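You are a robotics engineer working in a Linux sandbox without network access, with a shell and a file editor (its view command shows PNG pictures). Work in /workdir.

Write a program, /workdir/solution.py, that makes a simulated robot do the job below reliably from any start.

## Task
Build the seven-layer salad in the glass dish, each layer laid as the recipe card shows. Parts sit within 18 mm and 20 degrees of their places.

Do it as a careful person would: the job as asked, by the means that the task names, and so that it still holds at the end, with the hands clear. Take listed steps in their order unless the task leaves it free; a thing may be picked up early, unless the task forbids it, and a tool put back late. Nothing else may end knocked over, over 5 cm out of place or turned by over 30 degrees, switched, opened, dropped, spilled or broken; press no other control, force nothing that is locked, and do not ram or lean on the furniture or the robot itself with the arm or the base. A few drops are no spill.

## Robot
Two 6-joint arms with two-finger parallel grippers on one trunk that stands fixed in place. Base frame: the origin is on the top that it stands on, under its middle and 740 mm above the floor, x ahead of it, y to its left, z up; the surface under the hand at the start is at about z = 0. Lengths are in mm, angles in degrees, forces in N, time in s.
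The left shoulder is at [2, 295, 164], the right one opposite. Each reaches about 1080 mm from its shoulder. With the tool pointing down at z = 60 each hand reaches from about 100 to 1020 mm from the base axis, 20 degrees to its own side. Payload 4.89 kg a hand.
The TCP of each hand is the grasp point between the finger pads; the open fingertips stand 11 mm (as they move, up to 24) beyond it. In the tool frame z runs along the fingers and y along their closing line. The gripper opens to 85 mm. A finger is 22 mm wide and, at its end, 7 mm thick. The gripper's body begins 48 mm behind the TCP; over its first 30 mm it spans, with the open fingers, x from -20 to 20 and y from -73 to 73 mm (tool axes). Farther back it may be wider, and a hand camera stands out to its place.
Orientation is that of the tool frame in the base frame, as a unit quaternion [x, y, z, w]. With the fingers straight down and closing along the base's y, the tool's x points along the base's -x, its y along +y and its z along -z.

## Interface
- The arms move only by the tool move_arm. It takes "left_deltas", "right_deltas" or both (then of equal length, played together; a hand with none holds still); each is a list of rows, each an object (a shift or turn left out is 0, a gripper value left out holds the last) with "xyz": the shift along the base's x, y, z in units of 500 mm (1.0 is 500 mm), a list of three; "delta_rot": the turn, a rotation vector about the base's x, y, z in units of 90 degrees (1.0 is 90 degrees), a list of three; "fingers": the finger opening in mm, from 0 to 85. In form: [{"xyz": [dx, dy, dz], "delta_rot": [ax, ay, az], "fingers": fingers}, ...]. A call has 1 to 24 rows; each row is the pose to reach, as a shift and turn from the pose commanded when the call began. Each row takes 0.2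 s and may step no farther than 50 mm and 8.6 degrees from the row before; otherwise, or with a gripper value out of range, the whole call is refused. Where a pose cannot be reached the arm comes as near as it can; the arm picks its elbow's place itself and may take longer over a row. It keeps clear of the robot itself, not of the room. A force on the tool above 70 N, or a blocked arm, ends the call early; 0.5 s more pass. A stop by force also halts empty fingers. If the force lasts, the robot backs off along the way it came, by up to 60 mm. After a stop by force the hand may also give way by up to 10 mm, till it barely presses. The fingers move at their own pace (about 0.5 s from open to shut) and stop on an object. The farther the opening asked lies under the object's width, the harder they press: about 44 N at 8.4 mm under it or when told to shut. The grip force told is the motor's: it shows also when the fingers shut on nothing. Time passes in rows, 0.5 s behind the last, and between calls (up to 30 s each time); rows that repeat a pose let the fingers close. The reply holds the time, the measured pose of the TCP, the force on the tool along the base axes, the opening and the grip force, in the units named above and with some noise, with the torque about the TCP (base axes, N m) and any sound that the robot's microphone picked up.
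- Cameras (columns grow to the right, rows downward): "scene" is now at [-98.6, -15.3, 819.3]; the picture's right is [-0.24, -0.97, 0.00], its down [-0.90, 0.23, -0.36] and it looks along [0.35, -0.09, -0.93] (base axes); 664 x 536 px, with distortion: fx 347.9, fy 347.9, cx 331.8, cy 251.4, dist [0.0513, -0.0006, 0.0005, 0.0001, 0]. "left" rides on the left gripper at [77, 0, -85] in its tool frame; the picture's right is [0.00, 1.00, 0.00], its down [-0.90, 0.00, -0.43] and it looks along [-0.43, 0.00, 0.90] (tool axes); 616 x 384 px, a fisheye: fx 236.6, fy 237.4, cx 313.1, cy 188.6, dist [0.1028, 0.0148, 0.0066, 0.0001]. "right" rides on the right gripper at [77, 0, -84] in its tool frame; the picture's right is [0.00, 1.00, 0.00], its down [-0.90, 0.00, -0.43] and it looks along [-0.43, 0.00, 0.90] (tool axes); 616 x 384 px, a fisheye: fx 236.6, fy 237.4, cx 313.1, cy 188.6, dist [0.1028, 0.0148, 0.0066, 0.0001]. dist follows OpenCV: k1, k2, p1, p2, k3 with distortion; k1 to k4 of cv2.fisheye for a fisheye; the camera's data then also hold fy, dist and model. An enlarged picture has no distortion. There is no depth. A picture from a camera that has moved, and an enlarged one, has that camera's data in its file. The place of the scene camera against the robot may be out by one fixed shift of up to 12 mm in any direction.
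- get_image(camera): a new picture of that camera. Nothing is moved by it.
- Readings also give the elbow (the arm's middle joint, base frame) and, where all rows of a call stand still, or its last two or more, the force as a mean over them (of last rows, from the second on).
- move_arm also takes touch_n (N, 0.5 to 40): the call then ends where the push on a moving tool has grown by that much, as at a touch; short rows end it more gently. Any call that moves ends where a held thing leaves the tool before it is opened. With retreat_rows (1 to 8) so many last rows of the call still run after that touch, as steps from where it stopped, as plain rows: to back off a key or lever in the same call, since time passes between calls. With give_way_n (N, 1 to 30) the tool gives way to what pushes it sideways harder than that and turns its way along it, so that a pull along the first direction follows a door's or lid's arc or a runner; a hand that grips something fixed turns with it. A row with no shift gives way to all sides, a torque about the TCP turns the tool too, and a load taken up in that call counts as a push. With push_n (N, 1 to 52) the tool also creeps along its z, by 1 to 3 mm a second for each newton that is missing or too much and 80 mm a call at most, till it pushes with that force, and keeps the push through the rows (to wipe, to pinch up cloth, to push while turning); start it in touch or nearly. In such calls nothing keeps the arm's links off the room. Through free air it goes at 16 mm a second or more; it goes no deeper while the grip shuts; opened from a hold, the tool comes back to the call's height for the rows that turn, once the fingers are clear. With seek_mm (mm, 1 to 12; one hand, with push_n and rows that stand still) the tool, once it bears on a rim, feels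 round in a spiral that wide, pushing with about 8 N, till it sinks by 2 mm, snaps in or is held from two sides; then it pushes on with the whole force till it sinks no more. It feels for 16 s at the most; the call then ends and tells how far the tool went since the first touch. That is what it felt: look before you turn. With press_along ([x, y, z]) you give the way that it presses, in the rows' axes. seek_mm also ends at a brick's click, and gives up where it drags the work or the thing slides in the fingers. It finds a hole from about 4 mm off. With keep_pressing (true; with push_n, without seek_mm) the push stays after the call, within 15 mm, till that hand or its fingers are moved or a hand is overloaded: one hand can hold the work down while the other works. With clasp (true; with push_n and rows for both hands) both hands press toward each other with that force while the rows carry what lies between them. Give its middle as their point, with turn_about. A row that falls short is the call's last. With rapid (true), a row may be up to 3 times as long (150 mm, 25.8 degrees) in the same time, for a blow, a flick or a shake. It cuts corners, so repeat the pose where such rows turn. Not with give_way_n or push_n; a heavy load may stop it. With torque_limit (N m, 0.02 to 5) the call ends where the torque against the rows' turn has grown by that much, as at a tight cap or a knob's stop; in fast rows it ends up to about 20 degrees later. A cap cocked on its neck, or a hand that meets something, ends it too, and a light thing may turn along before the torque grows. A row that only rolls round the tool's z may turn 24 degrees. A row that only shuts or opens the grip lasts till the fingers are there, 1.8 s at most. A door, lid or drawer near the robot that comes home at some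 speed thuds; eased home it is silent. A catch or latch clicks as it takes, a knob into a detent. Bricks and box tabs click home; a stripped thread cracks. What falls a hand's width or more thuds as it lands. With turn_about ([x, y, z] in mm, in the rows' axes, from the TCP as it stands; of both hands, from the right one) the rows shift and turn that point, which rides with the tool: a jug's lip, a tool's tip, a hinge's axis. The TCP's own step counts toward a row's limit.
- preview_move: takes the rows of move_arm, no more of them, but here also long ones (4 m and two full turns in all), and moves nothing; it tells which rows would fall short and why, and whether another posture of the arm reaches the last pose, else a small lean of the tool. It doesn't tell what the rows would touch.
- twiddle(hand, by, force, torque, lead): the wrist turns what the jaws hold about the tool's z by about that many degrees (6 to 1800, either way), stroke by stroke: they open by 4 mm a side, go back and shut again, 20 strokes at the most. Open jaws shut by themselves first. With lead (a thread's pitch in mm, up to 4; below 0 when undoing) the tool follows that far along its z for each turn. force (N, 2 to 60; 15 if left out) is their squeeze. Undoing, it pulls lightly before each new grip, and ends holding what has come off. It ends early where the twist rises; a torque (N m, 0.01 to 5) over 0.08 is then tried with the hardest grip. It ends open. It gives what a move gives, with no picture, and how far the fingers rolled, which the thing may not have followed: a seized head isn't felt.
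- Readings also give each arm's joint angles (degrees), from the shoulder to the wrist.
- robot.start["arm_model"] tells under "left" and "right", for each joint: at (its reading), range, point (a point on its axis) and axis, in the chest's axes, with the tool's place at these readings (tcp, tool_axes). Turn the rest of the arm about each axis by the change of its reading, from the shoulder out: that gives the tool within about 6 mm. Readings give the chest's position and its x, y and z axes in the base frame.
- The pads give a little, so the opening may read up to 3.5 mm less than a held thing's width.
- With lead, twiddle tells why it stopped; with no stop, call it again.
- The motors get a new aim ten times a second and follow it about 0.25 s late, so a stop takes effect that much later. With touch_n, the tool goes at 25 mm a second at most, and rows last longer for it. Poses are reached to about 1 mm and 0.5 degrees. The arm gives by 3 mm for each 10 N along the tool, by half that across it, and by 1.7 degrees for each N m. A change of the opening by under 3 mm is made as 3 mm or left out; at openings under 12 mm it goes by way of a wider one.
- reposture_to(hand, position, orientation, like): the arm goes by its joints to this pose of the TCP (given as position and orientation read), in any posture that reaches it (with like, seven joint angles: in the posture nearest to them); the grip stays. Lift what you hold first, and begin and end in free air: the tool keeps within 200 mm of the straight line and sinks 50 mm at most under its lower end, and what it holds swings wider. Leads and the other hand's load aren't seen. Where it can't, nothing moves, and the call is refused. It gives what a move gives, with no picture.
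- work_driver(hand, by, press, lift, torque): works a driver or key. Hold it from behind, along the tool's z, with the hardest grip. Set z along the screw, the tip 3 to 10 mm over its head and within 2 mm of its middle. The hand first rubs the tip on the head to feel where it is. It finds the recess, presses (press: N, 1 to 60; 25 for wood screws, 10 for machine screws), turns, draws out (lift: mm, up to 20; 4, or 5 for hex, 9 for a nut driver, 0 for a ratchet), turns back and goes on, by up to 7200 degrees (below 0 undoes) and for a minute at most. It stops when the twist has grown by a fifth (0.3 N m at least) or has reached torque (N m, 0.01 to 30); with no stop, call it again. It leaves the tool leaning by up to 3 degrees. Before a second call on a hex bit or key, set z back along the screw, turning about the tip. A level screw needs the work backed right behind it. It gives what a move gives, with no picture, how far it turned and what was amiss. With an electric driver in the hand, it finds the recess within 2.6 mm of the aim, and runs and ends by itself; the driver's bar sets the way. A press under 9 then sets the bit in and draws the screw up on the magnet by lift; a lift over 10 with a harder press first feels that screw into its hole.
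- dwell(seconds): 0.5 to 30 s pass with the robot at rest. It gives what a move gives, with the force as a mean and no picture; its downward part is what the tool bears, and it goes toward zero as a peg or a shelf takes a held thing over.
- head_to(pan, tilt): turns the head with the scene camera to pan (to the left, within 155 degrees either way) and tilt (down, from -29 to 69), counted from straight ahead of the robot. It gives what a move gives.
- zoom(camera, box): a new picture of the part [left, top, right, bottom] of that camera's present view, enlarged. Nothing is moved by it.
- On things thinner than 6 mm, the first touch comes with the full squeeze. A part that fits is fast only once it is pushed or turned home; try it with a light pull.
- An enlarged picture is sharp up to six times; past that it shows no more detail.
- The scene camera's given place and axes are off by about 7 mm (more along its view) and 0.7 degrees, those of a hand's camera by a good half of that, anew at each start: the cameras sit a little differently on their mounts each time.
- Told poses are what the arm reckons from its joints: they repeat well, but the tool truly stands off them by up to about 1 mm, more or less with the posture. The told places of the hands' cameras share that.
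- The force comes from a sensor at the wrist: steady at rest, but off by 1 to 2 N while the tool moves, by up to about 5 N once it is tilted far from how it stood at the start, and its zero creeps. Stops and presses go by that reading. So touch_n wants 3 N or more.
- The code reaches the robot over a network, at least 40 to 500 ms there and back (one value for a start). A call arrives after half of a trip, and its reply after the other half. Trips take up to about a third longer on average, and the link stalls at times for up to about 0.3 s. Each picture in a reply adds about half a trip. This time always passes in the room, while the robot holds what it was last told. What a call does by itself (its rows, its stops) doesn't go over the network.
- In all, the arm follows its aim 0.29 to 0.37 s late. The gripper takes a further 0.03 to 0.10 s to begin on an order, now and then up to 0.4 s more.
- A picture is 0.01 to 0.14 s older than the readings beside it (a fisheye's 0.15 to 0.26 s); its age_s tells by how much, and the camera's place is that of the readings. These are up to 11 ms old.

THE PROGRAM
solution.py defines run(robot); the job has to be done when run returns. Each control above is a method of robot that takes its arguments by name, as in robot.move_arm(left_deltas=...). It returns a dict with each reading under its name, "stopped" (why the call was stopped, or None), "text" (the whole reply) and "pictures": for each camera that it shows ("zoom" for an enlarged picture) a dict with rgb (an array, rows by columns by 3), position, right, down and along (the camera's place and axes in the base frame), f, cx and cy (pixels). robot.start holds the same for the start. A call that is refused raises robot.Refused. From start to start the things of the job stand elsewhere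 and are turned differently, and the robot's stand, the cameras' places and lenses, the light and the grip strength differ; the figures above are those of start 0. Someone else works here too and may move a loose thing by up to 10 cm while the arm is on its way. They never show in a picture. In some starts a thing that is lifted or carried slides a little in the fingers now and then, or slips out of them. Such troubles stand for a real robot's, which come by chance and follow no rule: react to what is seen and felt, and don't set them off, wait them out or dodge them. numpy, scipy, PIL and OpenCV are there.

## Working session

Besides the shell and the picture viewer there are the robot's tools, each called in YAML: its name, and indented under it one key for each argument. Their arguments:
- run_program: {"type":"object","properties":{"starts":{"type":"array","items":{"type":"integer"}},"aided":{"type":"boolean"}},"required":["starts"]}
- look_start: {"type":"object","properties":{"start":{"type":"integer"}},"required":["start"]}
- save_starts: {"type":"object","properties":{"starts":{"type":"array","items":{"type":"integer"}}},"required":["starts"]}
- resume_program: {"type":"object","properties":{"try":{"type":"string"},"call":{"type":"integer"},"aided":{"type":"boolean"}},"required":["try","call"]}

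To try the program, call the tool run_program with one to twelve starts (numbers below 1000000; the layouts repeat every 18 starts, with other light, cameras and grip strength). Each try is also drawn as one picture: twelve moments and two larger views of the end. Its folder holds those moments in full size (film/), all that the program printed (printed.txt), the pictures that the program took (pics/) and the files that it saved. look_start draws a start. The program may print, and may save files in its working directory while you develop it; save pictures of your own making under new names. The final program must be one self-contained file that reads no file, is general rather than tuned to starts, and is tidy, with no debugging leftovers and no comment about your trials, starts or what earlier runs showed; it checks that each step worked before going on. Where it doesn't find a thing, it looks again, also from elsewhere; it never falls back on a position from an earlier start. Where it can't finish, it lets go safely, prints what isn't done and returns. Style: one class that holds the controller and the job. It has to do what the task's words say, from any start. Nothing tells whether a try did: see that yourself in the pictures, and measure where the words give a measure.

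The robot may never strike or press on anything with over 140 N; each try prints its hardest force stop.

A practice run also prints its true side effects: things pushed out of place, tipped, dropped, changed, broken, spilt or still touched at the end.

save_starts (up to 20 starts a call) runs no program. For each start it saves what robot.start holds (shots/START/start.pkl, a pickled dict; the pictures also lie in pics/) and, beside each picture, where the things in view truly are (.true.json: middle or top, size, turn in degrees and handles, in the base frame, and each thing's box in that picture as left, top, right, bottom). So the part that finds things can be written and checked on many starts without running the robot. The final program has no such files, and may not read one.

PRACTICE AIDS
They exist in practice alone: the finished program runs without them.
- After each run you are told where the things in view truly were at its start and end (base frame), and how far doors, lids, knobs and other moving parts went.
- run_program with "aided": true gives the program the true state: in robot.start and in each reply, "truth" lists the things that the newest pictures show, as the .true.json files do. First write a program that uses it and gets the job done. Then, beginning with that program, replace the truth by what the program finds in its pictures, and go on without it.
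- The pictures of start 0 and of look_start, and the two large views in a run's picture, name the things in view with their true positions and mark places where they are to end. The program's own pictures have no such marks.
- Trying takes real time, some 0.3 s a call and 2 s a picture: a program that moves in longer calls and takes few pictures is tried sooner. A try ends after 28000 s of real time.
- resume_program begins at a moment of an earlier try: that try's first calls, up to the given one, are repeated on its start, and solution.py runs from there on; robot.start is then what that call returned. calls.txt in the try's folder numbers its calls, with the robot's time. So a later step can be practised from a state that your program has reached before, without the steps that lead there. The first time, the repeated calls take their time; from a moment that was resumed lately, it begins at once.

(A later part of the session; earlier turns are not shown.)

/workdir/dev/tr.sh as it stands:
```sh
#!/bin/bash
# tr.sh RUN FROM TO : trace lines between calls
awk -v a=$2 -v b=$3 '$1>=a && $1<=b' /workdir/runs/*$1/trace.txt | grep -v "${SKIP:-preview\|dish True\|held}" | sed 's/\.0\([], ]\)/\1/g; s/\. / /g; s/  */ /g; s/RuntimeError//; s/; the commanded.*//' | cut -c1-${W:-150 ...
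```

```bash
cd /workdir; sed -n 1,340p src/30_job.py
```

```text
# ------------------------------------------------------------------- the job

class SaladMaker:
    """One arm works while the other is swung back. A step that fails raises RuntimeError."""

    def __init__(self, robot):
        self.robot = robot
        self.readings = dict(robot.start)
        self.hand = None  # the hand that is out over the table
        self.whites = {}  # the tones of the table in each camera
        self.mounts = {}  # how each hand camera sits off its told place
        self.scene_shift = at()  # what the scene camera's places lack
        self.dish = Record(kind=DISH, pose=at(280, 0, 40, -45))  # the middle of the search, till it is found
        self.dish_lost = True
        self.card = None
        self.boards, self.loose = [], []
        self.laid = []  # the pieces that are in their places, in the dish's frame
        self.held = None  # the grip on the piece between the fingers, its pose in the hand's frame
        self.unchecked = None  # the piece that has left the fingers and has not been looked for yet
        self.searches = 0

    # ---- moving

    def pose(self):
        turn = Rotation.from_quat(self.readings[f"{self.hand}_orientation"]).as_matrix() @ TOOL_AXES
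        angles = Rotation.from_matrix(turn).as_euler("ZYX", degrees=True)
        return unwound(self.hand, np.r_[self.readings[f"{self.hand}_position"], angles])

    def opening(self):
        return self.readings[f"{self.hand}_width"]

    def rows(self, path, **more):
        """The poses of a path as the rows of a call for the working hand."""
        now = self.pose()
        return {f"{self.hand}_deltas": [
            {"xyz": ((pose - now)[:3] / 500).tolist(), "delta_rot": (turn / 90).tolist(), **more}
            for pose, turn in zip(path, turns_along(now, path))]}

    def move(self, *way, step=45, feel=False, **more):
        """Moves through the poses. With `feel` it ends at a touch, and tells whether it met none."""
        path = path_through([self.pose(), *(unwound(self.hand, pose) for pose in way)], step, 8.2)
        path.append(path[-1])
        guard = {"touch_n": 4} if feel else {}
        for part in (path[first:first + 21] for first in range(0, len(path), 21)):
            self.readings.update(self.robot.move_arm(**self.rows(part, **more), **guard))
            self.check_load()
            if self.readings["stopped"]:
                if feel:
                    return False
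                raise RuntimeError(self.readings["stopped"])
            if np.linalg.norm((self.pose() - part[-1])[:3]) > 8:
                raise RuntimeError(f"the {self.hand} arm fell short")
        return True

    def set_fingers(self, opening):
        rows = self.rows([self.pose()] * 2, fingers=float(np.clip(opening, 0, 85)))
        self.readings.update(self.robot.move_arm(**rows))

    def holds(self, kind):
        """Whether the fingers press on something; a low reading is taken a second time."""
        force, least = f"{self.hand}_finger_force", squeeze_for(kind)[1]
        if self.readings[force] < least:
            self.readings[force] = self.robot.dwell(seconds=0.5)[force]
        return self.readings[force] >= least

    def check_load(self):
        if self.held and not self.holds(self.held.kind):
            raise RuntimeError(f"the {self.give_up_load().kind.name} slipped out")

    def give_up_load(self):
        """Takes the held piece to lie under the hand from now on."""
        piece = self.held.piece
        piece.pose = dropped(piece.kind, compose(self.pose(), self.held.pose), without(self.obstacles(), self.card))
        self.loose.append(piece)
        self.held, self.unchecked = None, piece
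        return piece

    def obstacles(self, but=None):
        laid = [Record(kind=piece.kind, pose=compose(self.dish.pose, piece.pose)) for piece in self.laid]
        return without([self.dish, self.card, *self.boards, *self.loose, *laid], None, but)

    def reaches(self, *way):
        """Asks the robot whether the arm can go through these poses."""
        path = path_through([self.pose(), *(unwound(self.hand, pose) for pose in way)], 500, 60)
        return "every row is in reach" in self.robot.preview_move(**self.rows(path[:24]))["text"]

    def route(self, goal, *beyond):
        """A free way to the goal that the arm can go and then go on from, or None."""
        start, goal, things = self.pose(), unwound(self.hand, goal), self.obstacles()
        points = hand_points(self.opening())
        if self.held:
            points = np.vstack([points, shell(self.held.kind, self.held.pose)])
        needed = min(15, *(clearance(carry(frame(pose), points), things) - 2 for pose in (start, goal)))
        over_start, over_goal = (pose + at(z=max(0, 150 - pose[2])) for pose in (start, goal))
        hub = (280, 0, 230)
        for way in ([goal], [over_start, over_goal, goal],
                    [over_start, np.r_[hub, start[3:]], np.r_[hub, goal[3:]], over_goal, goal]):
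            if all(clearance(carry(frame(pose), points), things) >= needed
                   for pose in path_through([start, *way], 20, 10)) and self.reaches(*way, *beyond):
                return way
        return None

    def travel(self, goal, **more):
        way = self.route(goal)
        if way is None:
            raise RuntimeError(f"the {self.hand} hand has no free way")
        self.move(*way, **more)

    def way_back(self):
        """The poses from the table's front to behind the arm's base."""
        side = SIDES[self.hand]
        return [at(x, y * side, 300, yaw * side) for x, y, yaw in ((200, 170, -45), (0, 160, -85), (-420, 260, -145))]

    def park(self):
        """Swings the working arm back, out of the other's way and the scene camera's view."""
        if self.hand:
            gate, *behind = self.way_back()
            self.move(*(self.route(gate) or [self.pose() + at(z=100), gate]), *behind)
            self.hand = None

    def use(self, hand):
        if hand != self.hand:
            self.park()
            self.hand = hand
            self.move(*self.way_back()[1::-1], fingers=85.0)

    def clear_table(self):
        """Takes both hands from where they start to behind their bases."""
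        for hand, side in SIDES.items():
            self.hand = hand
            self.move(self.pose() + at(z=max(0, 330 - self.pose()[2])), at(380, 280 * side, 330, -15 * side))
        for hand in SIDES:
            self.hand = hand
            self.move(*self.way_back())
        self.hand = None

    # ---- seeing

    def balance(self, camera, views):
        """Takes the table's colour out of the views; it is measured the first time."""
        if camera not in self.whites:
            ground = np.array(list(product(range(0, 600, 10), range(-500, 500, 10), [0])))
            for thing in self.obstacles():
                ground = ground[distance(thing, ground) > 25]
            seen = [(view, project(view, ground)[0]) for view in views]
            shades = np.vstack([sample(view.tones, pixels[None])[0][in_sight(view, pixels)] for view, pixels in seen])
            lit = shades[shades[:, 2] >= np.percentile(shades[:, 2], 60)]
            self.whites[camera] = np.median(lit, axis=0) * np.float32([1, 1, 0])
        for view in views:
            view.tones -= self.whites[camera]

    def picture(self):
        """The working hand's view, less what its own fingers hide."""
        view = view_of(self.robot.get_image(camera=self.hand)["pictures"][self.hand])
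        view.place = view.place @ self.mounts.get(self.hand, np.eye(4))
        for part in hand_parts(round(self.opening()))[:-2]:
            hide(view, carry(frame(self.pose()), part))
        return view

    def look(self):
        view = self.picture()
        self.balance(self.hand, [view])
        return view

    def survey(self):
        """Finds everything that is not laid yet in enlarged pictures of the scene camera."""
        self.park()
        views = [view_of(self.robot.get_image(camera="scene")["pictures"]["scene"])]
        for spot in product((100, 370), (-350, 0, 350), [0]):
            middle, scale = project(views[0], spot)
            box = (middle + np.outer([-200, 200], [scale, scale])).clip(0, views[0].clear.shape[::-1])
            views.append(view_of(self.robot.zoom(camera="scene", box=box.astype(int).ravel().tolist())["pictures"]["zoom"]))
        view = merge(views)
        self.balance("scene", [view])

        def find(kind, guess, radius, count=1, swing=180):
            things, eye = detect(kind, view, guess, radius, count, swing), view.place[:3, 3]
            for thing in things:
                hide(view if kind is not BOARD else beside_boards, shell(kind, thing.pose, 3))
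                thing.pose[:3] += (thing.pose[:3] - eye) * (guess[2] - thing.pose[2]) / (thing.pose[2] - eye[2])
                thing.pose += self.scene_shift
            return things

        self.card, = find(CARD, at(560, 0, 133, pitch=-60), 250, swing=25) or [self.card]
        whole, beside_boards = view, copied(view)
        self.boards = find(BOARD, at(250, 0, 6), 560, count=2)
        view = beside_boards
        for dish in find(DISH, at(280, 0, 40), 320):
            self.dish.pose, self.dish_lost = self.same_way(dish.pose), False
            hide(whole, shell(DISH, self.dish.pose - self.scene_shift, -6))
        view = whole
        strays = [piece for piece in self.loose if self.in_dish(piece)]
        known, self.loose = self.loose, list(strays)
        for kind, slots in RECIPE:
            count = len(slots) - sum(piece.kind is kind for piece in self.laid + strays)
            for piece in find(kind, at(250, 0, 9 + kind.height / 2), 640, count) if count > 0 else []:
                piece.setbacks = next((old.setbacks for old in known if old.kind is kind and apart(old.pose, piece.pose) < 30), [])
                self.loose.append(piece)

    def sweep(self, kind):
        """Goes over the table with the hands' cameras till the dish or a piece of the kind shows."""
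        for hand, side in SIDES.items():
            self.use(hand)
            for x, y in ((120, 100), (400, 120), (400, 420), (300, 640)):
                if not self.stand(at(x + out, y * side, 270, yaw) for out in (0, 60) for yaw in (0, -45 * side)):
                    continue
                view, piece = self.look(), Record(kind=kind, pose=at(x, y * side, 9 + kind.height / 2), setbacks=[])
                if kind is DISH:
                    for dish in detect(DISH, view, at(x, y * side, 40), 260):
                        self.dish.pose, self.dish_lost = self.same_way(dish.pose), False
                        return
                elif self.refine(piece, [view], 260) and not self.in_dish(piece):
                    self.loose.append(piece)
                    return

    def search_for(self, kind):
        """Searches with the scene camera and with the hands' cameras by turns."""
        self.searches += 1
        if self.searches % 2:
            self.survey()
        else:
            self.sweep(kind)

    def same_way(self, pose):
        """A pose of the dish, upright on the table and with the same end ahead as it was known."""
        known = self.dish.pose[3]
        return at(*pose[:2], DISH.height / 2, known + wrap(pose[3] - known, 180))

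    def in_dish(self, piece):
        x, y, _ = np.abs(carry(np.linalg.inv(frame(self.dish.pose)), piece.pose[:3]))
        return x < DISH.length / 2 and y < DISH.width / 2

    def stand(self, poses):
        """Goes to the first of the poses that is free and in reach; tells whether there was one."""
        points, things = hand_points(self.opening()), self.obstacles()
        free = (pose for pose in poses
                if may_reach(self.hand, pose) and clearance(carry(frame(pose), points), things) > 18)
        refused = []
        for pose in free:
            if all(np.linalg.norm(pose - other) > 45 for other in refused):
                way = self.route(pose)
                if way:
                    return self.move(*way)
                refused.append(pose)
                if len(refused) > 9:
                    break
        return False

    def look_at(self, thing, aside=0, height=135):
        """A view of the whole thing from above, the camera about `aside` along the thing's y."""
        spots = np.array(list(product(range(-125, 126, 25), range(-125, 126, 25), (height, height + 45))), float)
        outline = shell(thing.kind, at(z=thing.pose[2]))[:96:4]
        options = []
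        for turn in range(0, 360, 45):
            axes = frame(at(yaw=turn))[:3, :3]
            eyes = spots + axes @ CAMERA
            ahead, across, down = ((outline - eyes[:, None]) @ axes * (1, 1, -1)).transpose(2, 0, 1)
            lost = ((ahead < -0.25 * down) | (ahead > 0.78 * down) | (np.abs(across) > down)).mean(axis=1)
            swing = abs(unwound(self.hand, at(*thing.pose[:2], height, thing.pose[3] + turn))[3] - self.pose()[3])
            costs = (900 * lost + 2 * np.abs(eyes[:, 1] - aside) + 150 * np.abs((ahead / down).mean(axis=1) - 0.27)
                     + spots[:, 2] + swing / 3 + 40 * (turn % 180 > 0))
            options += [(cost, *spot, turn) for cost, spot, share in zip(costs, spots, lost) if share < 0.3]
        ground = thing.pose * (1, 1, 0, 1, 0, 0)
        if not self.stand(compose(ground, at(*option[1:])) for option in sorted(options)):
            raise RuntimeError(f"the {self.hand} hand cannot get a view of the {thing.kind.name}")
        return self.look()

    def calibrate(self):
        """Finds the dish and the true place of the hand's camera from views on four sides."""
        side, views = SIDES[self.hand], []
        for yaw, pitch, roll in ((45, 0, 0), (-15, 15, 0), (-75, 0, 15), (-135, -15, 0)):
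            aim = at(*self.dish.pose[:2], 60, yaw * side, pitch, roll)
            if self.stand(compose(aim + at(yaw=turn), at(x=15, z=rise)) for rise in (120, 170) for turn in (0, 20, -20)):
                views.append(self.picture())
        if len(views) < 3:
            raise RuntimeError(f"the {self.hand} hand cannot get round the dish")
        self.balance(self.hand, views)
        found = [self.same_way(dish.pose) for view in views for dish in detect(DISH, view, self.dish.pose, 130, 1, 40)]
        told, pose = views[0].place, np.median(found or [self.dish.pose], axis=0)
        pose = fit(DISH, pose, views, at(20, 20, yaw=10), (8, 5, 3, 2, 1.5), at(4, 4, 4, 0.5, 0.5, 0.5))
        if np.median([support(DISH, pose, view) for view in views]) < 0.5:
            self.dish_lost = True
            raise RuntimeError("the dish is not where it was seen")
        if not self.mounts and apart(pose, self.dish.pose) < 50:
            self.scene_shift = at(*(pose - self.dish.pose)[:2])
            for thing in self.obstacles():
                thing.pose = thing.pose + self.scene_shift
        self.mounts[self.hand] = np.linalg.inv(told) @ views[0].place
        self.dish.pose = pose

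    def track_dish(self, view):
        """Brings the dish's pose up to date; tells whether the view shows it clearly."""
        slack = at(20, 20, yaw=10)
        poses = [fit(DISH, self.dish.pose, [view], slack, (4, 3, 2))]
        if support(DISH, poses[0], view) < 0.75:
            poses += [fit(DISH, pose, [view], slack) for pose in search(DISH, view, self.dish.pose, 120, 2.5, 45, 3)]
        scores = [support(DISH, pose, view) for pose in poses]
        if max(scores) >= 0.63:
            self.dish.pose = poses[np.argmax(scores)]
        return max(scores) >= 0.63

    def find_dish(self, turned):
        """A view of the dish's whole rim, if need be from higher up; the hand is turned as in `turned`."""
        rise = 105
        for _ in range(5):
            known = self.dish.pose
            aim = compose(np.r_[known[:2], 80, turned[3:]], at(37, 0, rise))
            view = self.look() if self.stand([aim]) else self.look_at(self.dish, height=rise + 85)
            if self.held:
                self.track_held(view)
            if not self.track_dish(view):
                rise += 50
            elif apart(known, self.dish.pose) < 15:
                return view
        self.dish_lost = True
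        raise RuntimeError("the dish is not where it was seen")

    def track_held(self, view):
        """Brings the pose of the held piece up to date, and hides it in the view."""
        kind = SHADED_CAULIFLOWER if self.held.kind is CAULIFLOWER else self.held.kind
        hand, own, known = frame(self.pose()), copied(view), self.held.pose
        own.place = np.linalg.inv(hand) @ view.place
        slack, ends = at(8, 1, 0.4, 10 * (kind is SHADED_CAULIFLOWER), 4), np.abs(kind.normals[:, 0]) > 0.7

        def merit(pose, band=1.5):
            shown = support(kind, pose, own, band) + support(kind, pose, own, band, ends)
            return shown / 2 - 0.002 * apart(pose, known)

        starts = [known + at(x=shift) for shift in (0, -12, 12, -24, 24) if abs(shift) < kind.length / 2]
        best = max((fit(kind, pose, [own], slack, (7, 4, 2.5)) for pose in starts), key=merit)
        if merit(best) > max(0.5, merit(known, 2.5) + 0.12):
            self.held.pose = best
        hide(view, carry(hand, shell(kind, self.held.pose, 3.5)))

    def masked(self, view, piece):
        """The view without the things that could be taken for the piece."""
        view = copied(view)
        for thing in without(self.obstacles(but=piece), self.dish, *self.boards):
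```

```bash
cd /workdir; sed -n 340,670p src/30_job.py; cat dev/hook.py
```

```text
        for thing in without(self.obstacles(but=piece), self.dish, *self.boards):
            below = thing.kind is not piece.kind and self.in_dish(thing) and self.in_dish(piece)
            if not below and apart(thing.pose, piece.pose) > 15:
                hide(view, shell(thing.kind, thing.pose))
        return view

    def refine(self, piece, views, radius):
        """Finds a piece round its last place and fits it to the views; tells whether they show it."""
        kind, views = piece.kind, [self.masked(view, piece) for view in views]
        found = detect(kind, views[-1], piece.pose * [1, 1, 1, 1, 0, 0], radius, swing=180 if radius > 30 else 20)
        if not found or radius > 30 and found[0].score < 0.5:
            return False

        def merit(pose, band=1.0):
            return np.mean([support(kind, pose, view, band) for view in views])

        starts = [found[0].pose + at(yaw=turn) for turn in ((0, 180) if kind is PEA else (0,))]
        free = max((fit(kind, pose, views, kind.slack * [1, 1, 1, 1, 2, 2], (8, 5, 3, 2, 1.5)) for pose in starts),
                   key=lambda pose: merit(pose, 0.7))
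        if min(support(kind, free, view) for view in views) < SEEN:
            return False
        lower = [thing for thing in without(self.obstacles(but=piece), self.card) if thing.kind.width > 100
                 or thing.pose[2] < free[2] - 6 or self.in_dish(thing) and thing.kind is not kind]
        borne = max((fit(kind, pose, views, kind.slack * (1, 1, 0, 1, 0, 0)) for pose in rests(kind, free, lower)),
                    key=merit)
        piece.pose = free if merit(free, 2.2) > merit(borne, 2.2) + 0.17 else borne
        return True

    def inspect(self, piece):
        """Measures a piece and what lies round it from two sides; tells whether it is there."""
        views = [self.look_at(piece, -55)]
        if not (self.refine(piece, views, 25) or self.refine(piece, views, 130)):
            return False
        views.append(self.look_at(piece, 55))
        for board in self.boards:
            if distance(board, piece.pose[None, :3])[0] < 120:
                board.pose = fit(BOARD, board.pose, views, at(8, 8, yaw=1.5), (12, 8, 4, 2))
        for other in self.loose:
            if other is not piece and distance(other, piece.pose[None, :3])[0] < 80:
                self.refine(other, views, 20)
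        if not self.refine(piece, views, 25):
            raise RuntimeError(f"the two views of the {piece.kind.name} do not agree")
        return True

    # ---- taking and laying

    def grips(self, piece, things, room, most=None):
        """The ways to take a piece that leave `room` mm between the hand and the things, the plainest first."""
        kind = piece.kind
        by_the_ends = kind is CAULIFLOWER or kind is PEA and len(piece.setbacks) > 3
        turns = range(0, 360, 20 if kind is ONION else 90 if by_the_ends else 180)
        shifts = [shift for shift in (0, -14, 14, -28, 28) if abs(shift) < kind.length / 4 - 2]
        deepest = min(kind.height - 1.5, 9)
        options = []
        for turn, shift, pitch, levelled, less, spare in product(
                turns, shifts, (0, -12, 12, -25, 25, -38, 38), (0, 0.6), (0, 1.5, 3), (20, 12, 6)):
            cost = (abs(wrap(piece.pose[3] + turn - self.pose()[3])) / 90 + abs(shift) / 4 + abs(pitch) / 4
                    + 3 * levelled + 2 * less + 36 / spare + 6 * (turn % 180 > 0 and kind is not ONION))
            options.append((cost, turn, shift, pitch, levelled, deepest - less, spare))
        for _, turn, shift, pitch, levelled, depth, spare in sorted(options)[:most]:
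            width = np.ptp(kind.outline @ [-np.sin(np.radians(turn)), np.cos(np.radians(turn))])
            opening, slope = min(width + spare, 85), compose(piece.pose, at(yaw=turn))[5]
            if levelled and abs(slope) < 6:
                continue
            pose = compose(piece.pose, at(shift, 0, kind.height / 2 - depth, turn, pitch, -levelled * slope),
                           at(x=-np.clip(pitch / 2.5, -11, 11), z=finger_reach(width - 3)))
            sweep = [(0, width - 3), (0, (width + opening) / 2), (0, opening), (12, opening), (45, opening)]
            swept = (carry(frame(pose), hand_points(span) + (0, 0, back)) for back, span in sweep)
            if may_reach(self.hand, pose) and all(clearance(points, things, room) > 0.9 for points in swept):
                hold = compose(inverse(pose), piece.pose, at(yaw=turn if kind is ONION else 0))
                yield Record(piece=piece, kind=kind, pose=hold, taken=pose, width=width, opening=opening,
                             posture=(turn, pitch))

    def placings(self, grip, slot):
        """The hand's poses that let the gripped piece down on its slot, the least drop and turn first."""
        options, things, points = [], self.obstacles(but=grip.piece), hand_points(grip.width + 5)
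        period = 180 if grip.kind is PEA and len(grip.piece.setbacks) > 2 else grip.kind.period
        for turn in range(0, 360, period or 90):
            pose = compose(self.dish.pose, slot + at(yaw=turn), inverse(grip.pose))
            drop = 32
            while drop > 1 and clearance(carry(frame(pose + at(z=drop - 2)), points), things) > 1:
                drop -= 1
            if drop < 32 and may_reach(self.hand, pose):
                swing = abs(unwound(self.hand, pose)[3] - self.pose()[3])
                options.append((drop + swing / 40, turn, pose + at(z=drop)))
        return [pose for _, _, pose in sorted(options)]

    def over_dish(self, pose):
        return pose + at(z=max(30, 128 - pose[2]))

    def plan(self, piece, slot, room):
        """A grip with which the hand can both take the piece and lay it, with the way to above it; or None."""
        refused = set()
        for grip in self.grips(piece, self.obstacles(but=piece), room):
            if grip.posture not in refused:
                hover, lifted = compose(grip.taken, at(z=45)), grip.taken + at(z=max(40, 135 - grip.taken[2]))
                for placing in self.placings(grip, slot):
                    grip.way = self.route(hover, grip.taken, lifted, self.over_dish(placing), placing)
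                    if grip.way:
                        return grip
                refused.add(grip.posture)
                if len(refused) > 11:
                    break
        return None

    def slide_goals(self, piece, slot):
        """Where to slide a piece that the fingers cannot get round: onto its slot, or out into the open."""
        kind, things, place = piece.kind, self.obstacles(but=piece), compose(self.dish.pose, slot)
        if self.in_dish(piece) and abs(piece.pose[2] - place[2]) < 5:
            yield at(*place[:2], piece.pose[2], piece.pose[3] - np.clip(turn_off(kind, piece.pose, place), -50, 50))
            return
        body = shell(kind, piece.pose) + (0, 0, 2)
        needed = min(clearance(body, things), 1.5) - 0.5
        for length, angle in product((15, 28, 45), np.radians(piece.pose[3] + np.arange(90, 450, 30))):
            shift = at(length * np.cos(angle), length * np.sin(angle))
            moved = Record(kind=kind, pose=dropped(kind, piece.pose + shift, things), setbacks=[])
            if (-1 < piece.pose[2] - moved.pose[2] < 7
                    and all(clearance(body + share * shift[:3], things) > needed for share in np.linspace(0.1, 1, 7))
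                    and next(self.grips(moved, things, 8, most=20), None)):
                yield piece.pose + shift

    def slide(self, piece, slot):
        """Slides a piece under a light push of the fingertips on its top; tells whether there was a way to."""
        kind, things, refused = piece.kind, self.obstacles(but=piece), 0
        for goal in self.slide_goals(piece, slot):
            for share, aside, turn in product((0.35, 0.1), (0, -6, 6), (90, 270, 0, 180)):
                opening = share * (kind.length if turn % 180 else kind.width)
                tips = at(0, aside, kind.height / 2 + finger_reach(opening), turn)
                start, end = (unwound(self.hand, compose(at(*pose[:4]), tips)) for pose in (piece.pose, goal))
                if refused < 12 and abs(end[3] - start[3]) < 60 and all(
                        may_reach(self.hand, pose) and clearance(carry(frame(pose), hand_points(opening)), things, 1) > 1
                        for pose in (start, end)):
                    way = self.route(start + at(z=45), start, end)
                    refused += way is None
                    if way:
                        self.move(*way, fingers=float(opening))
                        self.press_and_shift(start, end - start)
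                        piece.pose = goal
                        return True
        return False

    def press_and_shift(self, top, shift):
        if self.move(top + at(z=10), step=5, feel=True) and self.move(top - at(z=5), step=1.5, feel=True):
            raise RuntimeError("the fingertips felt nothing to slide")
        now = self.pose()
        path = [now] * 2 + path_through([now, now + shift], max(3, apart(shift, at()) / 18), 3) + [now + shift] * 2
        self.readings.update(self.robot.move_arm(**self.rows(path), push_n=3.5))
        self.move(self.pose() + at(z=40), step=10)

    def take(self, grip):
        piece = grip.piece
        self.move(*grip.way, fingers=float(grip.opening))
        view = self.masked(self.look(), piece)
        seen = fit(piece.kind, piece.pose, [view], piece.kind.slack * [1, 1, 0, 1, 0, 0])
        if support(piece.kind, seen, view) < SEEN or apart(seen, piece.pose) > 5:
            raise RuntimeError(f"the {piece.kind.name} is no longer where it was seen")
        if not (self.move(compose(grip.taken, at(z=12)), step=5, feel=True) and self.move(grip.taken, step=2.5, feel=True)):
            if np.linalg.norm((self.pose() - grip.taken)[:3]) > 3:
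                raise RuntimeError(f"a finger met something beside the {piece.kind.name}")
            self.move(compose(self.pose(), at(z=2)))
        self.set_fingers(grip.width - squeeze_for(piece.kind)[0])
        if not (self.holds(piece.kind) and abs(self.opening() - grip.width) < 7.5):
            self.set_fingers(grip.opening)
            raise RuntimeError(f"the fingers missed the {piece.kind.name}")
        self.held = grip
        self.loose = without(self.loose, piece)
        self.move(self.pose() + at(z=15), step=8)
        self.move(grip.taken + at(z=max(40, 135 - grip.taken[2])), step=30)
        self.track_held(self.look())

    def placing_near(self, slot, known):
        """The pose to let go at, turned about as the `known` one."""
        for pose in self.placings(self.held, slot):
            if abs(wrap(pose[3] - known[3])) < 45:
                return pose
        raise RuntimeError(f"the {self.held.kind.name} cannot be laid as it is held")

    def lay(self, slot):
        """Carries the held piece to its slot and lets it go there."""
        name = self.held.kind.name
        placing = next((pose for pose in self.placings(self.held, slot) if self.route(self.over_dish(pose), pose)), None)
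        if placing is None:
            raise RuntimeError(f"the {name} cannot be brought to the dish")
        for _ in range(3):
            self.find_dish(placing)
            placing = self.placing_near(slot, placing)
            self.travel(self.over_dish(placing))
            if self.move(placing + at(z=10), step=5, feel=True):
                view = self.look()
                self.track_held(view)
                placing = self.placing_near(slot, placing)
                rim = fit(DISH, self.dish.pose, [view], at(0.5, 0.5, yaw=0.2), (3, 2))
                if (support(DISH, rim, view) > 0.25 and apart(placing, self.pose()) < 7
                        and np.abs(wrap(placing - self.pose())[3:]).max() < 10):
                    self.move(placing, step=2, feel=True)
                    return self.let_go()
            self.move(self.over_dish(self.pose()), step=20)
        raise RuntimeError(f"the {name} does not go down into the dish")

    def let_go(self):
        """Opens a little and rises."""
        opening = max(self.held.width, self.opening()) + 5
        self.give_up_load()
        self.set_fingers(opening)
        self.move(self.pose() + at(z=12), step=6)
        self.move(self.over_dish(self.pose()), step=25)

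    def count_in(self, piece, slots):
        """Counts a piece as laid if it lies flat on an open slot; tells whether it does."""
        own = compose(inverse(self.dish.pose), piece.pose)
        for slot in self.open_slots(slots):
            if np.linalg.norm((own - slot)[:3]) < 13 and np.hypot(turn_off(piece.kind, own, slot), tilt_of(own)) < 15:
                self.loose = without(self.loose, piece)
                piece.pose, piece.slot = at(*own[:2], slot[2], own[3]), slot
                self.laid.append(piece)
                return True
        return False

    def review(self, piece, slots):
        """Looks into the dish for a piece that has left the fingers, and for the others of its layer."""
        if apart(piece.pose, self.dish.pose) < 170:
            view = self.find_dish(self.pose())
            layer = [other for other in self.laid if other.kind is piece.kind]
            self.laid, self.loose = without(self.laid, *layer), self.loose + layer
            for other in layer:
                other.pose = compose(self.dish.pose, other.pose)
            for other in layer:
                if self.refine(other, [view], 20):
                    self.count_in(other, slots)
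            if self.in_dish(piece) and self.refine(piece, [view], 20) or self.find_in_dish(piece, view, slots):
                self.count_in(piece, slots)
        self.unchecked = None

    def find_in_dish(self, piece, view, slots):
        known, piece.pose = piece.pose, compose(self.dish.pose, at(z=slots[0][2]))
        if self.refine(piece, [view], 80) and self.in_dish(piece):
            return True
        piece.pose = known
        return False

    # ---- the order of things

    def hand_cost(self, hand, piece):
        out = np.linalg.norm(from_base(hand, piece.pose))
        return (10 * max(0, 265 - out) + 0.5 * max(0, out - 700) + 10 * max(0, out - 880)
                + 30 * (hand != self.hand) + 150 * piece.setbacks.count(hand) - 500 * self.in_dish(piece))

    def recover(self):
        """After a setback: brings the hand up and puts back what it holds."""
        if self.hand and self.pose()[2] < 120:
            backed = compose(self.pose(), at(z=15))
            self.move(backed, self.over_dish(backed), step=20)
        if self.held:
            self.travel(self.over_dish(self.held.taken))
            self.move(self.held.taken + at(z=1), step=4, feel=True)
            self.let_go()

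    def add_piece(self, kind, slots):
        """Takes the handiest piece of the kind to the first open slot, or searches for one."""
        pieces = [piece for piece in self.loose if piece.kind is kind]
        if not pieces:
            self.search_for(kind)
            return
        hand, piece = min(product(SIDES, pieces), key=lambda choice: self.hand_cost(*choice))
        piece.setbacks.append(hand)
        self.use(hand)
        if hand not in self.mounts:
            self.calibrate()
        seen = self.inspect(piece)
        if self.count_in(piece, slots):
            return
        if not seen:
            self.loose = without(self.loose, piece)
            raise RuntimeError(f"the {kind.name} is not where it was seen")
        slot = min(self.open_slots(slots),
                   key=lambda slot: self.in_dish(piece) * apart(compose(self.dish.pose, slot), piece.pose))
        grip = self.plan(piece, slot, 4)
        if not grip and len(piece.setbacks) % 3 and self.slide(piece, slot):
            return
        grip = grip or self.plan(piece, slot, 1.5) or self.plan(piece, slot, 0)
        if not grip:
            raise RuntimeError(f"the {hand} hand has no free grip on the {kind.name}")
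        self.take(grip)
        self.lay(slot)

    def open_slots(self, slots):
        return [slot for slot in slots if not any(piece.slot is slot for piece in self.laid)]

    def attempt(self, step, *arguments):
        """Runs a step; tells whether it went through."""
        try:
            step(*arguments)
        except (RuntimeError, self.robot.Refused) as setback:
            print(f"Setback: {setback}.")
            return False
        return True

    def advance(self, kind, slots):
        """Does the next thing that a layer needs."""
        self.recover()
        if self.dish_lost:
            self.search_for(DISH)
        elif self.unchecked:
            self.review(self.unchecked, slots)
        else:
            self.add_piece(kind, slots)

    def build(self):
        if not self.attempt(self.clear_table):
            print("Not done: the whole salad, as the arms cannot move freely.")
            return
        for kind, slots in RECIPE:
            for _ in range(2 * len(slots) + 14):
                if self.open_slots(slots):
                    self.attempt(self.advance, kind, slots)
            if self.open_slots(slots):
                print(f"Not done: the {kind.name} layer and those above it.")
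                break
        self.attempt(self.recover)
        self.attempt(self.park)


def run(robot):
    SaladMaker(robot).build()


# ---- development harness (not part of the final program)
import pickle, time, traceback
NAMES={'lettuce':'iceberg slab','cauliflower':'cauliflower slice','onion':'onion slice','celery':'celery stick','pea pod':'pea pod','cheddar':'cheddar slice','bacon':'bacon rasher','dish':'glass dish','board':'prep board','card':'recipe card'}
np.set_printoptions(precision=1,suppress=True,linewidth=250)
class Spy:
    def __init__(s,r): s.r=r; s.start=r.start; s.Refused=r.Refused; s.calls=[]; s.truth=[]; s.t=0; s.lines=[]
    def __getattr__(s,n):
        def f(**k):
            r=getattr(s.r,n)(**k); s.t=r.get('time_s',s.t)
            if n=='move_arm' and r.get('truth'): s.watch(r)
            s.truth=r.get('truth') or []
            c={a:b for a,b in r.items() if a!='pictures'}
            c['pictures']={a:{x:(cv2.imencode('.png',y)[1] if x=='rgb' else y) for x,y in p.items()} for a,p in (r.get('pictures') or {}).items()}
            s.calls.append((n,k,c))
            if n=='preview_move' and 'every row' not in r['text']: s.log('    preview:',r['text'][:150].replace('\n',' '))
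            if n=='move_arm' and (r['stopped'] or 'reach' in r['text']): s.log('    move:',r['stopped'],[l[:140] for l in r['text'].split('\n') if 'reach' in l],{a:b for a,b in r.items() if 'contact' in a})
            if n=='move_arm' and 'sound' in r['text']: s.log('    sound:',[l for l in r['text'].split('\n') if 'sound' in l])
            return r
        return f
    def watch(s,r):
        d=s.d; h=d.hand
        if not h: return
        M=np.eye(4); M[:3,:3]=Rotation.from_quat(r[h+'_orientation']).as_matrix()@TOOL_AXES; M[:3,3]=r[h+'_position']; old=s.truth; own=None
        if d.held:
            T=[t for t in r['truth'] if t['name']==NAMES[d.held.kind.name]]
            if T:
                own=min(T,key=lambda t:np.linalg.norm(t['centre']-M[:3,3])); p=carry(np.linalg.inv(M),own['centre'])
                if s.inhand is not None and np.linalg.norm(p-s.inhand)>2.8: s.log('    SLIDE',own['name'],s.inhand,'->',p,'tilt',own['tilt'],'w',r[h+'_width'],'tcp',M[:3,3])
                s.inhand=p
        else: s.inhand=None
        for t in r['truth']:
            O=[o for o in old if o['name']==t['name']]
            if t is own or t['name']=='prep board' or len(O)!=sum(x['name']==t['name'] for x in r['truth']): continue
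            o=min(O,key=lambda o:np.linalg.norm(np.subtract(o['centre'],t['centre'])))
            if apart(o['centre'],t['centre'])>3.5 or abs(o['tilt']-t['tilt'])>12: s.log('    MOVED',t['name'],o['centre'],o['yaw'],o['tilt'],'->',t['centre'],t['yaw'],t['tilt'],'tcp',np.array(d.readings[h+'_position']),'->',M[:3,3])
    def log(s,*a): s.lines.append(f'{len(s.calls):4d} {s.t:5.0f} '+' '.join(map(str,a)))
class Dev(SaladMaker):
    def err(s,kind,pose):
        T=[t for t in s.robot.truth if t['name']==NAMES[kind.name]]
        if not T: return f'at {pose}'
        t=min(T,key=lambda t:apart(t['centre'],pose)); y=t['yaw']+(90 if kind is PEA else 0)
        return f"at {pose} ERR {pose[:3]-t['centre']} yaw {wrap(pose[3]-y,kind.period or 1e-6):.1f} tilt {tilt_of(pose):.0f}/{t['tilt']}"
    def snap(s,tag,**k):
        import copy
        s.snaps.append(dict(tag=tag,call=len(s.robot.calls),**k,state=copy.deepcopy({a:dump(b) for a,b in vars(s).items() if a not in('robot','snaps','readings')})))
    def survey(s):
        super().survey(); s.robot.log('survey',' '.join(f'{p.kind.name[:4]}{p.score*100:.0f}' for p in [s.dish,s.card,*s.boards,*s.loose] if p and hasattr(p,'score')))
    def calibrate(s):
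        super().calibrate(); s.robot.log('calib',s.hand,pose_of(s.mounts[s.hand]),'shift',s.scene_shift[:2],'white',s.whites[s.hand]*100,s.err(DISH,s.dish.pose))
    def inspect(s,p):
        s.robot.log('==',p.kind.name,s.hand,p.pose); s.snap('inspect',piece=dump(p)); r=super().inspect(p); s.robot.log('  inspect',r,s.err(p.kind,p.pose)); return r
    def plan(s,p,slot,room):
        if room==4: s.snap('plan',piece=dump(p),slot=slot)
        t=time.process_time(); g=super().plan(p,slot,room); s.robot.log(f'  plan{room}',*((g.taken,'hold',g.pose,f'open {g.opening:.0f}') if g else ['none']),f'{time.process_time()-t:.1f}s'); return g
    def slide(s,p,slot):
        a=p.pose.copy(); r=super().slide(p,slot); s.robot.log('  SHOVE',r,p.kind.name,a[:4],'by',(p.pose-a)[:4],s.err(p.kind,p.pose).split(']',1)[1]); return r
    def set_fingers(s,o):
        super().set_fingers(o); s.robot.log(f'  fingers {o:.1f}->',s.opening(),s.readings[s.hand+'_finger_force'],s.readings[s.hand+'_contact_force'],'z',s.pose()[2])
    def track_held(s,v):
        s.snap('held'); own=copied(v); super().track_held(v); w=compose(s.pose(),s.held.pose)
        s.robot.log('  held',s.held.pose,f'sup {support(s.held.kind,w,own):.2f} w {s.opening()} f {s.readings[s.hand+"_finger_force"]}',s.err(s.held.kind,w).split(']',1)[1])
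    def track_dish(s,v):
        s.snap('dish'); r=super().track_dish(v); s.robot.log('  dish',r,f'sup {support(DISH,s.dish.pose,v):.2f}',s.err(DISH,s.dish.pose)); return r
    def count_in(s,p,slots):
        w=p.pose.copy(); r=super().count_in(p,slots)
        s.robot.log('  laid' if r else '  not in place',compose(inverse(s.dish.pose),w)[[0,1,3]],s.err(p.kind,w).split(']',1)[1]) if r or s.in_dish(p) else 0
        return r
    def review(s,p,slots):
        s.snap('review'); super().review(p,slots)
        for p in s.loose:
            if s.in_dish(p): s.robot.log('  STRAY',s.err(p.kind,p.pose))
    def sweep(s,k): s.robot.log('SWEEP',k.name); super().sweep(k)
    def let_go(s): s.snap('letgo'); super().let_go()
    def attempt(s,step,*a):
        def f():
            try: step(*a)
            except Exception as e: s.robot.log('  SETBACK',repr(e)[:170]); raise
        return super().attempt(f)
def dump(o):
    if isinstance(o,list): return [dump(x) for x in o]
    if isinstance(o,Record): return {'_kind':o.name} if hasattr(o,'outline') else {'_rec':{a:dump(b) for a,b in vars(o).items()}}
    return o
def run(robot):
    spy=Spy(robot); d=spy.d=Dev(spy); spy.inhand=None; d.snaps=[]
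    try: d.build()
    except Exception: spy.log(traceback.format_exc()); print(traceback.format_exc()[-900:])
    finally:
        pickle.dump(dict(calls=spy.calls,snaps=d.snaps,start={k:v for k,v in robot.start.items() if k!='pictures'}),open('log.pkl','wb')); open('trace.txt','w').write('\n'.join(spy.lines)+'\n')
```

```bash
cd /workdir/dev; W=220 ./tr.sh 018_start1025 0 400; ls ../runs/018_start1025
```

```text
 11 15 survey card91 boar89 boar87 lett92 caul100 caul100 onio100 onio99 cele96 cele94 pea 100 pea 100 pea 95 ched100 baco73 baco62
 24 43 calib left [-1.9 2.6 4.8 0.1 0.5 -0.1] shift [ 4.2 -4.4] white [ 9.7 -24 0 ] at [282 114.4 40 -89.7 0 0 ] ERR [ 1 -0.6 0 ] yaw 0.3 tilt 0/0
 24 43 == lettuce left [417.2 479.3 19 64 -0.6 -1.8]
 30 49 inspect True at [412.5 480.9 22 64.6 0 -0 ] ERR [1.5 0.9 0 ] yaw 0.6 tilt 0/0
 31 49 plan4 [ 412.5 480.9 43.3 -115.4 0 0 ] hold [ 0 -0 -21.3 180 0 0 ] open 77 0.1s
 36 59 fingers 50.7-> 55.1 24.2 [0.1, -0.1, 1] z 43.9
 43 66 dish False sup 0.46 at [282 114.4 40 -89.7 0 0 ] ERR [ 1 -0.6 0 ] yaw 0.3 tilt 0/0
 46 68 dish False sup 0.39 at [282 114.4 40 -89.7 0 0 ] ERR [ 1 -0.6 0 ] yaw 0.3 tilt 0/0
 49 70 dish False sup 0.43 at [282 114.4 40 -89.7 0 0 ] ERR [ 1 -0.6 0 ] yaw 0.3 tilt 0/0
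 52 72 dish False sup 0.44 at [282 114.4 40 -89.7 0 0 ] ERR [ 1 -0.6 0 ] yaw 0.3 tilt 0/0
 55 74 dish False sup 0.50 at [282 114.4 40 -89.7 0 0 ] ERR [ 1 -0.6 0 ] yaw 0.3 tilt 0/0
 55 74 SETBACK ('the dish is not where it was seen')
 60 85 fingers 62.2-> 62.6 0 [0.2, -0.4, 0.4] z 44.4
 62 88 SWEEP dish
 65 93 STRAY at [242.2 289.5 15 163.4 0 0.4] ERR [ 5.2 0.5 -3 ] yaw -0.6 tilt 0/0
 65 93 STRAY at [257.9 410.6 15 -90.2 2 0 ] ERR [ 4.9 1.6 -3 ] yaw 0.8 tilt 2/0
 65 93 == lettuce left [412.7 480.8 22 64.7 0 0 ]
 71 99 inspect True at [412.1 478.9 22 65.1 0 -0 ] ERR [ 0.1 -0.1 0 ] yaw 0.1 tilt 0/0
 71 99 plan4 none 0.5s
 75 108 move: stopped in row 9 (left hand): the force on the tool changed by as much as was asked
 75 111 MOVED iceberg slab [412, 479, 22] 65 0 -> [399, 485, 22] 65 0 tcp [412.2 479.1 53.2] -> [399.1 484.9 53.2]
 77 113 SHOVE True lettuce [412.1 478.9 22 65.1] by [-13.6 6.3 0 0 ] ERR [-0.5 0.2 0 ] yaw 0.1 tilt 0/0
 78 114 == lettuce left [398.5 485.2 22 65.1 0 0 ]
 84 120 inspect True at [398.8 484.7 22 65.3 0 -0 ] ERR [-0.2 -0.3 0 ] yaw 0.3 tilt 0/0
 84 120 plan4 none 0.5s
 84 120 plan1.5 none 0.5s
 84 120 plan0 none 0.5s
 84 120 SETBACK ('the left hand has no free grip on the lettuce')
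 84 120 == lettuce left [398.8 484.7 22 65.3 0 -0 ]
 90 127 inspect True at [398.9 484.5 22 65.2 0 -0 ] ERR [-0.1 -0.5 0 ] yaw 0.2 tilt 0/0
 90 127 plan4 none 0.5s
 94 137 move: stopped in row 10 (left hand): the force on the tool changed by as much as was asked
 94 139 MOVED iceberg slab [399, 485, 22] 65 0 -> [386, 491, 22] 65 0 tcp [399.2 484.4 53.2] -> [385.8 490.6 53.1]
 96 141 SHOVE True lettuce [398.9 484.5 22 65.2] by [-13.6 6.3 0 0 ] ERR [-0.8 -0.2 0 ] yaw 0.2 tilt 0/0
 97 143 == lettuce left [385.2 490.8 22 65.2 0 0 ]
 103 148 inspect True at [386.4 490.6 22 65.3 0 -0 ] ERR [ 0.4 -0.4 0 ] yaw 0.3 tilt 0/0
 103 148 plan4 none 0.7s
 107 158 move: stopped in row 10 (left hand): the force on the tool changed by as much as was asked
 107 161 MOVED iceberg slab [386, 491, 22] 65 0 -> [387, 476, 22] 65 0 tcp [386.3 490.9 53.3] -> [387.6 476.1 53 ]
 109 163 SHOVE True lettuce [386.4 490.6 22 65.3] by [ 1.4 -14.9 0 0 ] ERR [ 0.7 -0.3 0 ] yaw 0.3 tilt 0/0
 110 164 == lettuce left [387.7 475.7 22 65.3 0 0 ]
 116 170 inspect True at [387.9 476 22 65.2 0 -0 ] ERR [ 0.9 -0 0 ] yaw 0.2 tilt 0/0
 116 170 plan4 none 0.8s
 116 170 plan1.5 none 0.5s
 116 170 plan0 none 0.5s
 116 170 SETBACK ('the left hand has no free grip on the lettuce')
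 132 198 SETBACK ('the dish is not where it was seen')
 142 207 survey card91 boar90 boar89 lett87 caul100 caul100 onio100 onio98 cele97 cele94 pea 100 pea 100 pea 95 ched100 baco73 baco62
 143 222 == lettuce left [393 475.3 19 64.4 -0.6 -1.8]
 149 227 inspect True at [388.1 477 22 65.1 0 -0 ] ERR [1.1 1 0 ] yaw 0.1 tilt 0/0
 150 227 plan4 [ 388.1 477 43.3 -114.9 0 0 ] hold [ -0 0 -21.3 180 0 0 ] open 77 0.1s
 155 236 fingers 50.7-> 55.1 23.4 [0, -0.4, 0.8] z 43.9
 162 243 dish False sup 0.42 at [281.6 114.6 40 -90.6 0 0 ] ERR [ 0.6 -0.4 0 ] yaw -0.6 tilt 0/0
 165 245 dish False sup 0.37 at [281.6 114.6 40 -90.6 0 0 ] ERR [ 0.6 -0.4 0 ] yaw -0.6 tilt 0/0
 168 247 dish False sup 0.42 at [281.6 114.6 40 -90.6 0 0 ] ERR [ 0.6 -0.4 0 ] yaw -0.6 tilt 0/0
 171 249 dish False sup 0.38 at [281.6 114.6 40 -90.6 0 0 ] ERR [ 0.6 -0.4 0 ] yaw -0.6 tilt 0/0
 174 251 dish False sup 0.50 at [281.6 114.6 40 -90.6 0 0 ] ERR [ 0.6 -0.4 0 ] yaw -0.6 tilt 0/0
 174 251 SETBACK ('the dish is not where it was seen')
 179 263 fingers 62.2-> 62.6 0 [-0.4, -0.6, 0.9] z 44.0
 181 266 SWEEP dish
 184 270 STRAY at [242.1 289.5 15 163.5 -0.1 0.4] ERR [ 5.1 0.5 -3 ] yaw -0.5 tilt 0/0
 184 270 STRAY at [257.9 410.3 15 -90.3 1.5 0 ] ERR [ 4.9 1.3 -3 ] yaw 0.7 tilt 1/0
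 184 270 == lettuce left [388.5 477.3 22 64.9 0 0 ]
 190 276 inspect True at [388 476.4 22 65.2 0 -0 ] ERR [0 0.4 0 ] yaw 1.2 tilt 0/0
 190 276 plan4 none 0.7s
 190 276 plan1.5 none 0.5s
 190 276 plan0 none 0.5s
 190 276 SETBACK ('the left hand has no free grip on the lettuce')
 206 304 SETBACK ('the dish is not where it was seen')
calls.txt
film
film.png
log.pkl
pics
printed.txt
solution.py
trace.txt
```

```bash
cd /workdir/dev; cat v4.py; cat lab.py | head -80; COLS=3 python3 v4.py 018_start1025:42 018_start1025:45 018_start1025:54 018_start1025:64 018_start1025:0 018_start1025:23
```

```text
# montage of the pictures nearest before the calls; RUN:CALL ..., optional crop
from lab import *
ims=[];tags=[];L={}
crop=eval(os.environ.get('CROP','None')); cols=int(os.environ.get('COLS',3))
for a in sys.argv[1:]:
    run,call=a.split(':'); call=int(call); log=L.setdefault(run,None) or load(run); L[run]=log
    while log['calls'][call-1][0]!='get_image': call-=1
    rgb=cv2.imdecode(list(log['calls'][call-1][2]['pictures'].values())[0]['rgb'],1); im=bright(rgb)
    if crop: im=cv2.resize(im[crop[1]:crop[3],crop[0]:crop[2]],None,fx=crop[4],fy=crop[4],interpolation=cv2.INTER_CUBIC)
    ims.append(im.copy()); tags.append(f'{run[-4:]}:{call}')
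mont(ims,cols,'/workdir/tmp/a.png',tags)
import sys,glob,pickle,time,os; sys.path.insert(0,'/workdir/dev'); from mont import *
exec(''.join(open(f).read() for f in sorted(glob.glob('/workdir/src/*.py')))+open('/workdir/dev/hook.py').read())
KINDS={k.name:k for k in (LETTUCE,CAULIFLOWER,ONION,CELERY,PEA,CHEDDAR,BACON,DISH,BOARD,CARD)}
def undump(o):
    if isinstance(o,list): return [undump(x) for x in o]
    if isinstance(o,dict) and '_kind' in o: return KINDS[o['_kind']]
    if isinstance(o,dict) and '_rec' in o: return Record(**{a:undump(b) for a,b in o['_rec'].items()})
    return o.copy() if isinstance(o,(np.ndarray,dict)) else o
class Stub:
    Refused=ValueError
    def __init__(s,log,i): s.log=log; s.i=i; s.start=log['start']; s.truth=log['calls'][i][2].get('truth') or []
    def get_image(s,**k):
        c=dict(s.log['calls'][s.i][2]); c['pictures']={a:{**p,'rgb':cv2.imdecode(p['rgb'],1)} for a,p in c['pictures'].items()}; s.rgb=list(c['pictures'].values())[0]['rgb']; return c
    def preview_move(s,**k): return {'text':'every row is in reach'}
def load(run): return pickle.load(open(sorted(glob.glob(f'/workdir/runs/*{run}/log.pkl'))[-1],'rb'))
def restore(log,snap,call=None,cls=None):
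    """controller as at the snapshot; robot.get_image gives the picture of `call` (1-based; default: the snapshot's last call)"""
    i=(call or snap['call'])-1; d=(cls or SaladMaker)(Stub(log,i))
    for n,k,c in log['calls'][:i+1]:
        if n=='move_arm': d.readings.update(c)
    for a,b in snap['state'].items(): setattr(d,a,undump(b))
    return d
def snap_at(log,call,tag=None): return [s for s in log['snaps'] if s['call']<=call and tag in(None,s['tag'])][-1]
def truth(d,kind,near):
    T=[t for t in d.robot.truth if t['name']==NAMES[kind.name]]
    if not T: return None
    t=min(T,key=lambda t:np.linalg.norm(np.array(t['centre'])-near[:3])); p=at(*t['centre'],t['yaw']+(90 if kind is PEA else 0)); return p
def bright(rgb): return (255*(rgb/255)**.7).astype(np.uint8)
def draw(im,kind,pose,view,col=(255,0,255)):
    e=find_edges(kind,pose,view,3)
    for q,w,sh,m in zip(project(view,carry(frame(pose),e.points))[0],e.weight,e.shown,e.miss):
        if sh: cv2.circle(im,tuple((q*8).astype(int).tolist()),10,col if w>.5 and m<1.6 else (0,120,255),-1,cv2.LINE_AA,3)
    return im
```

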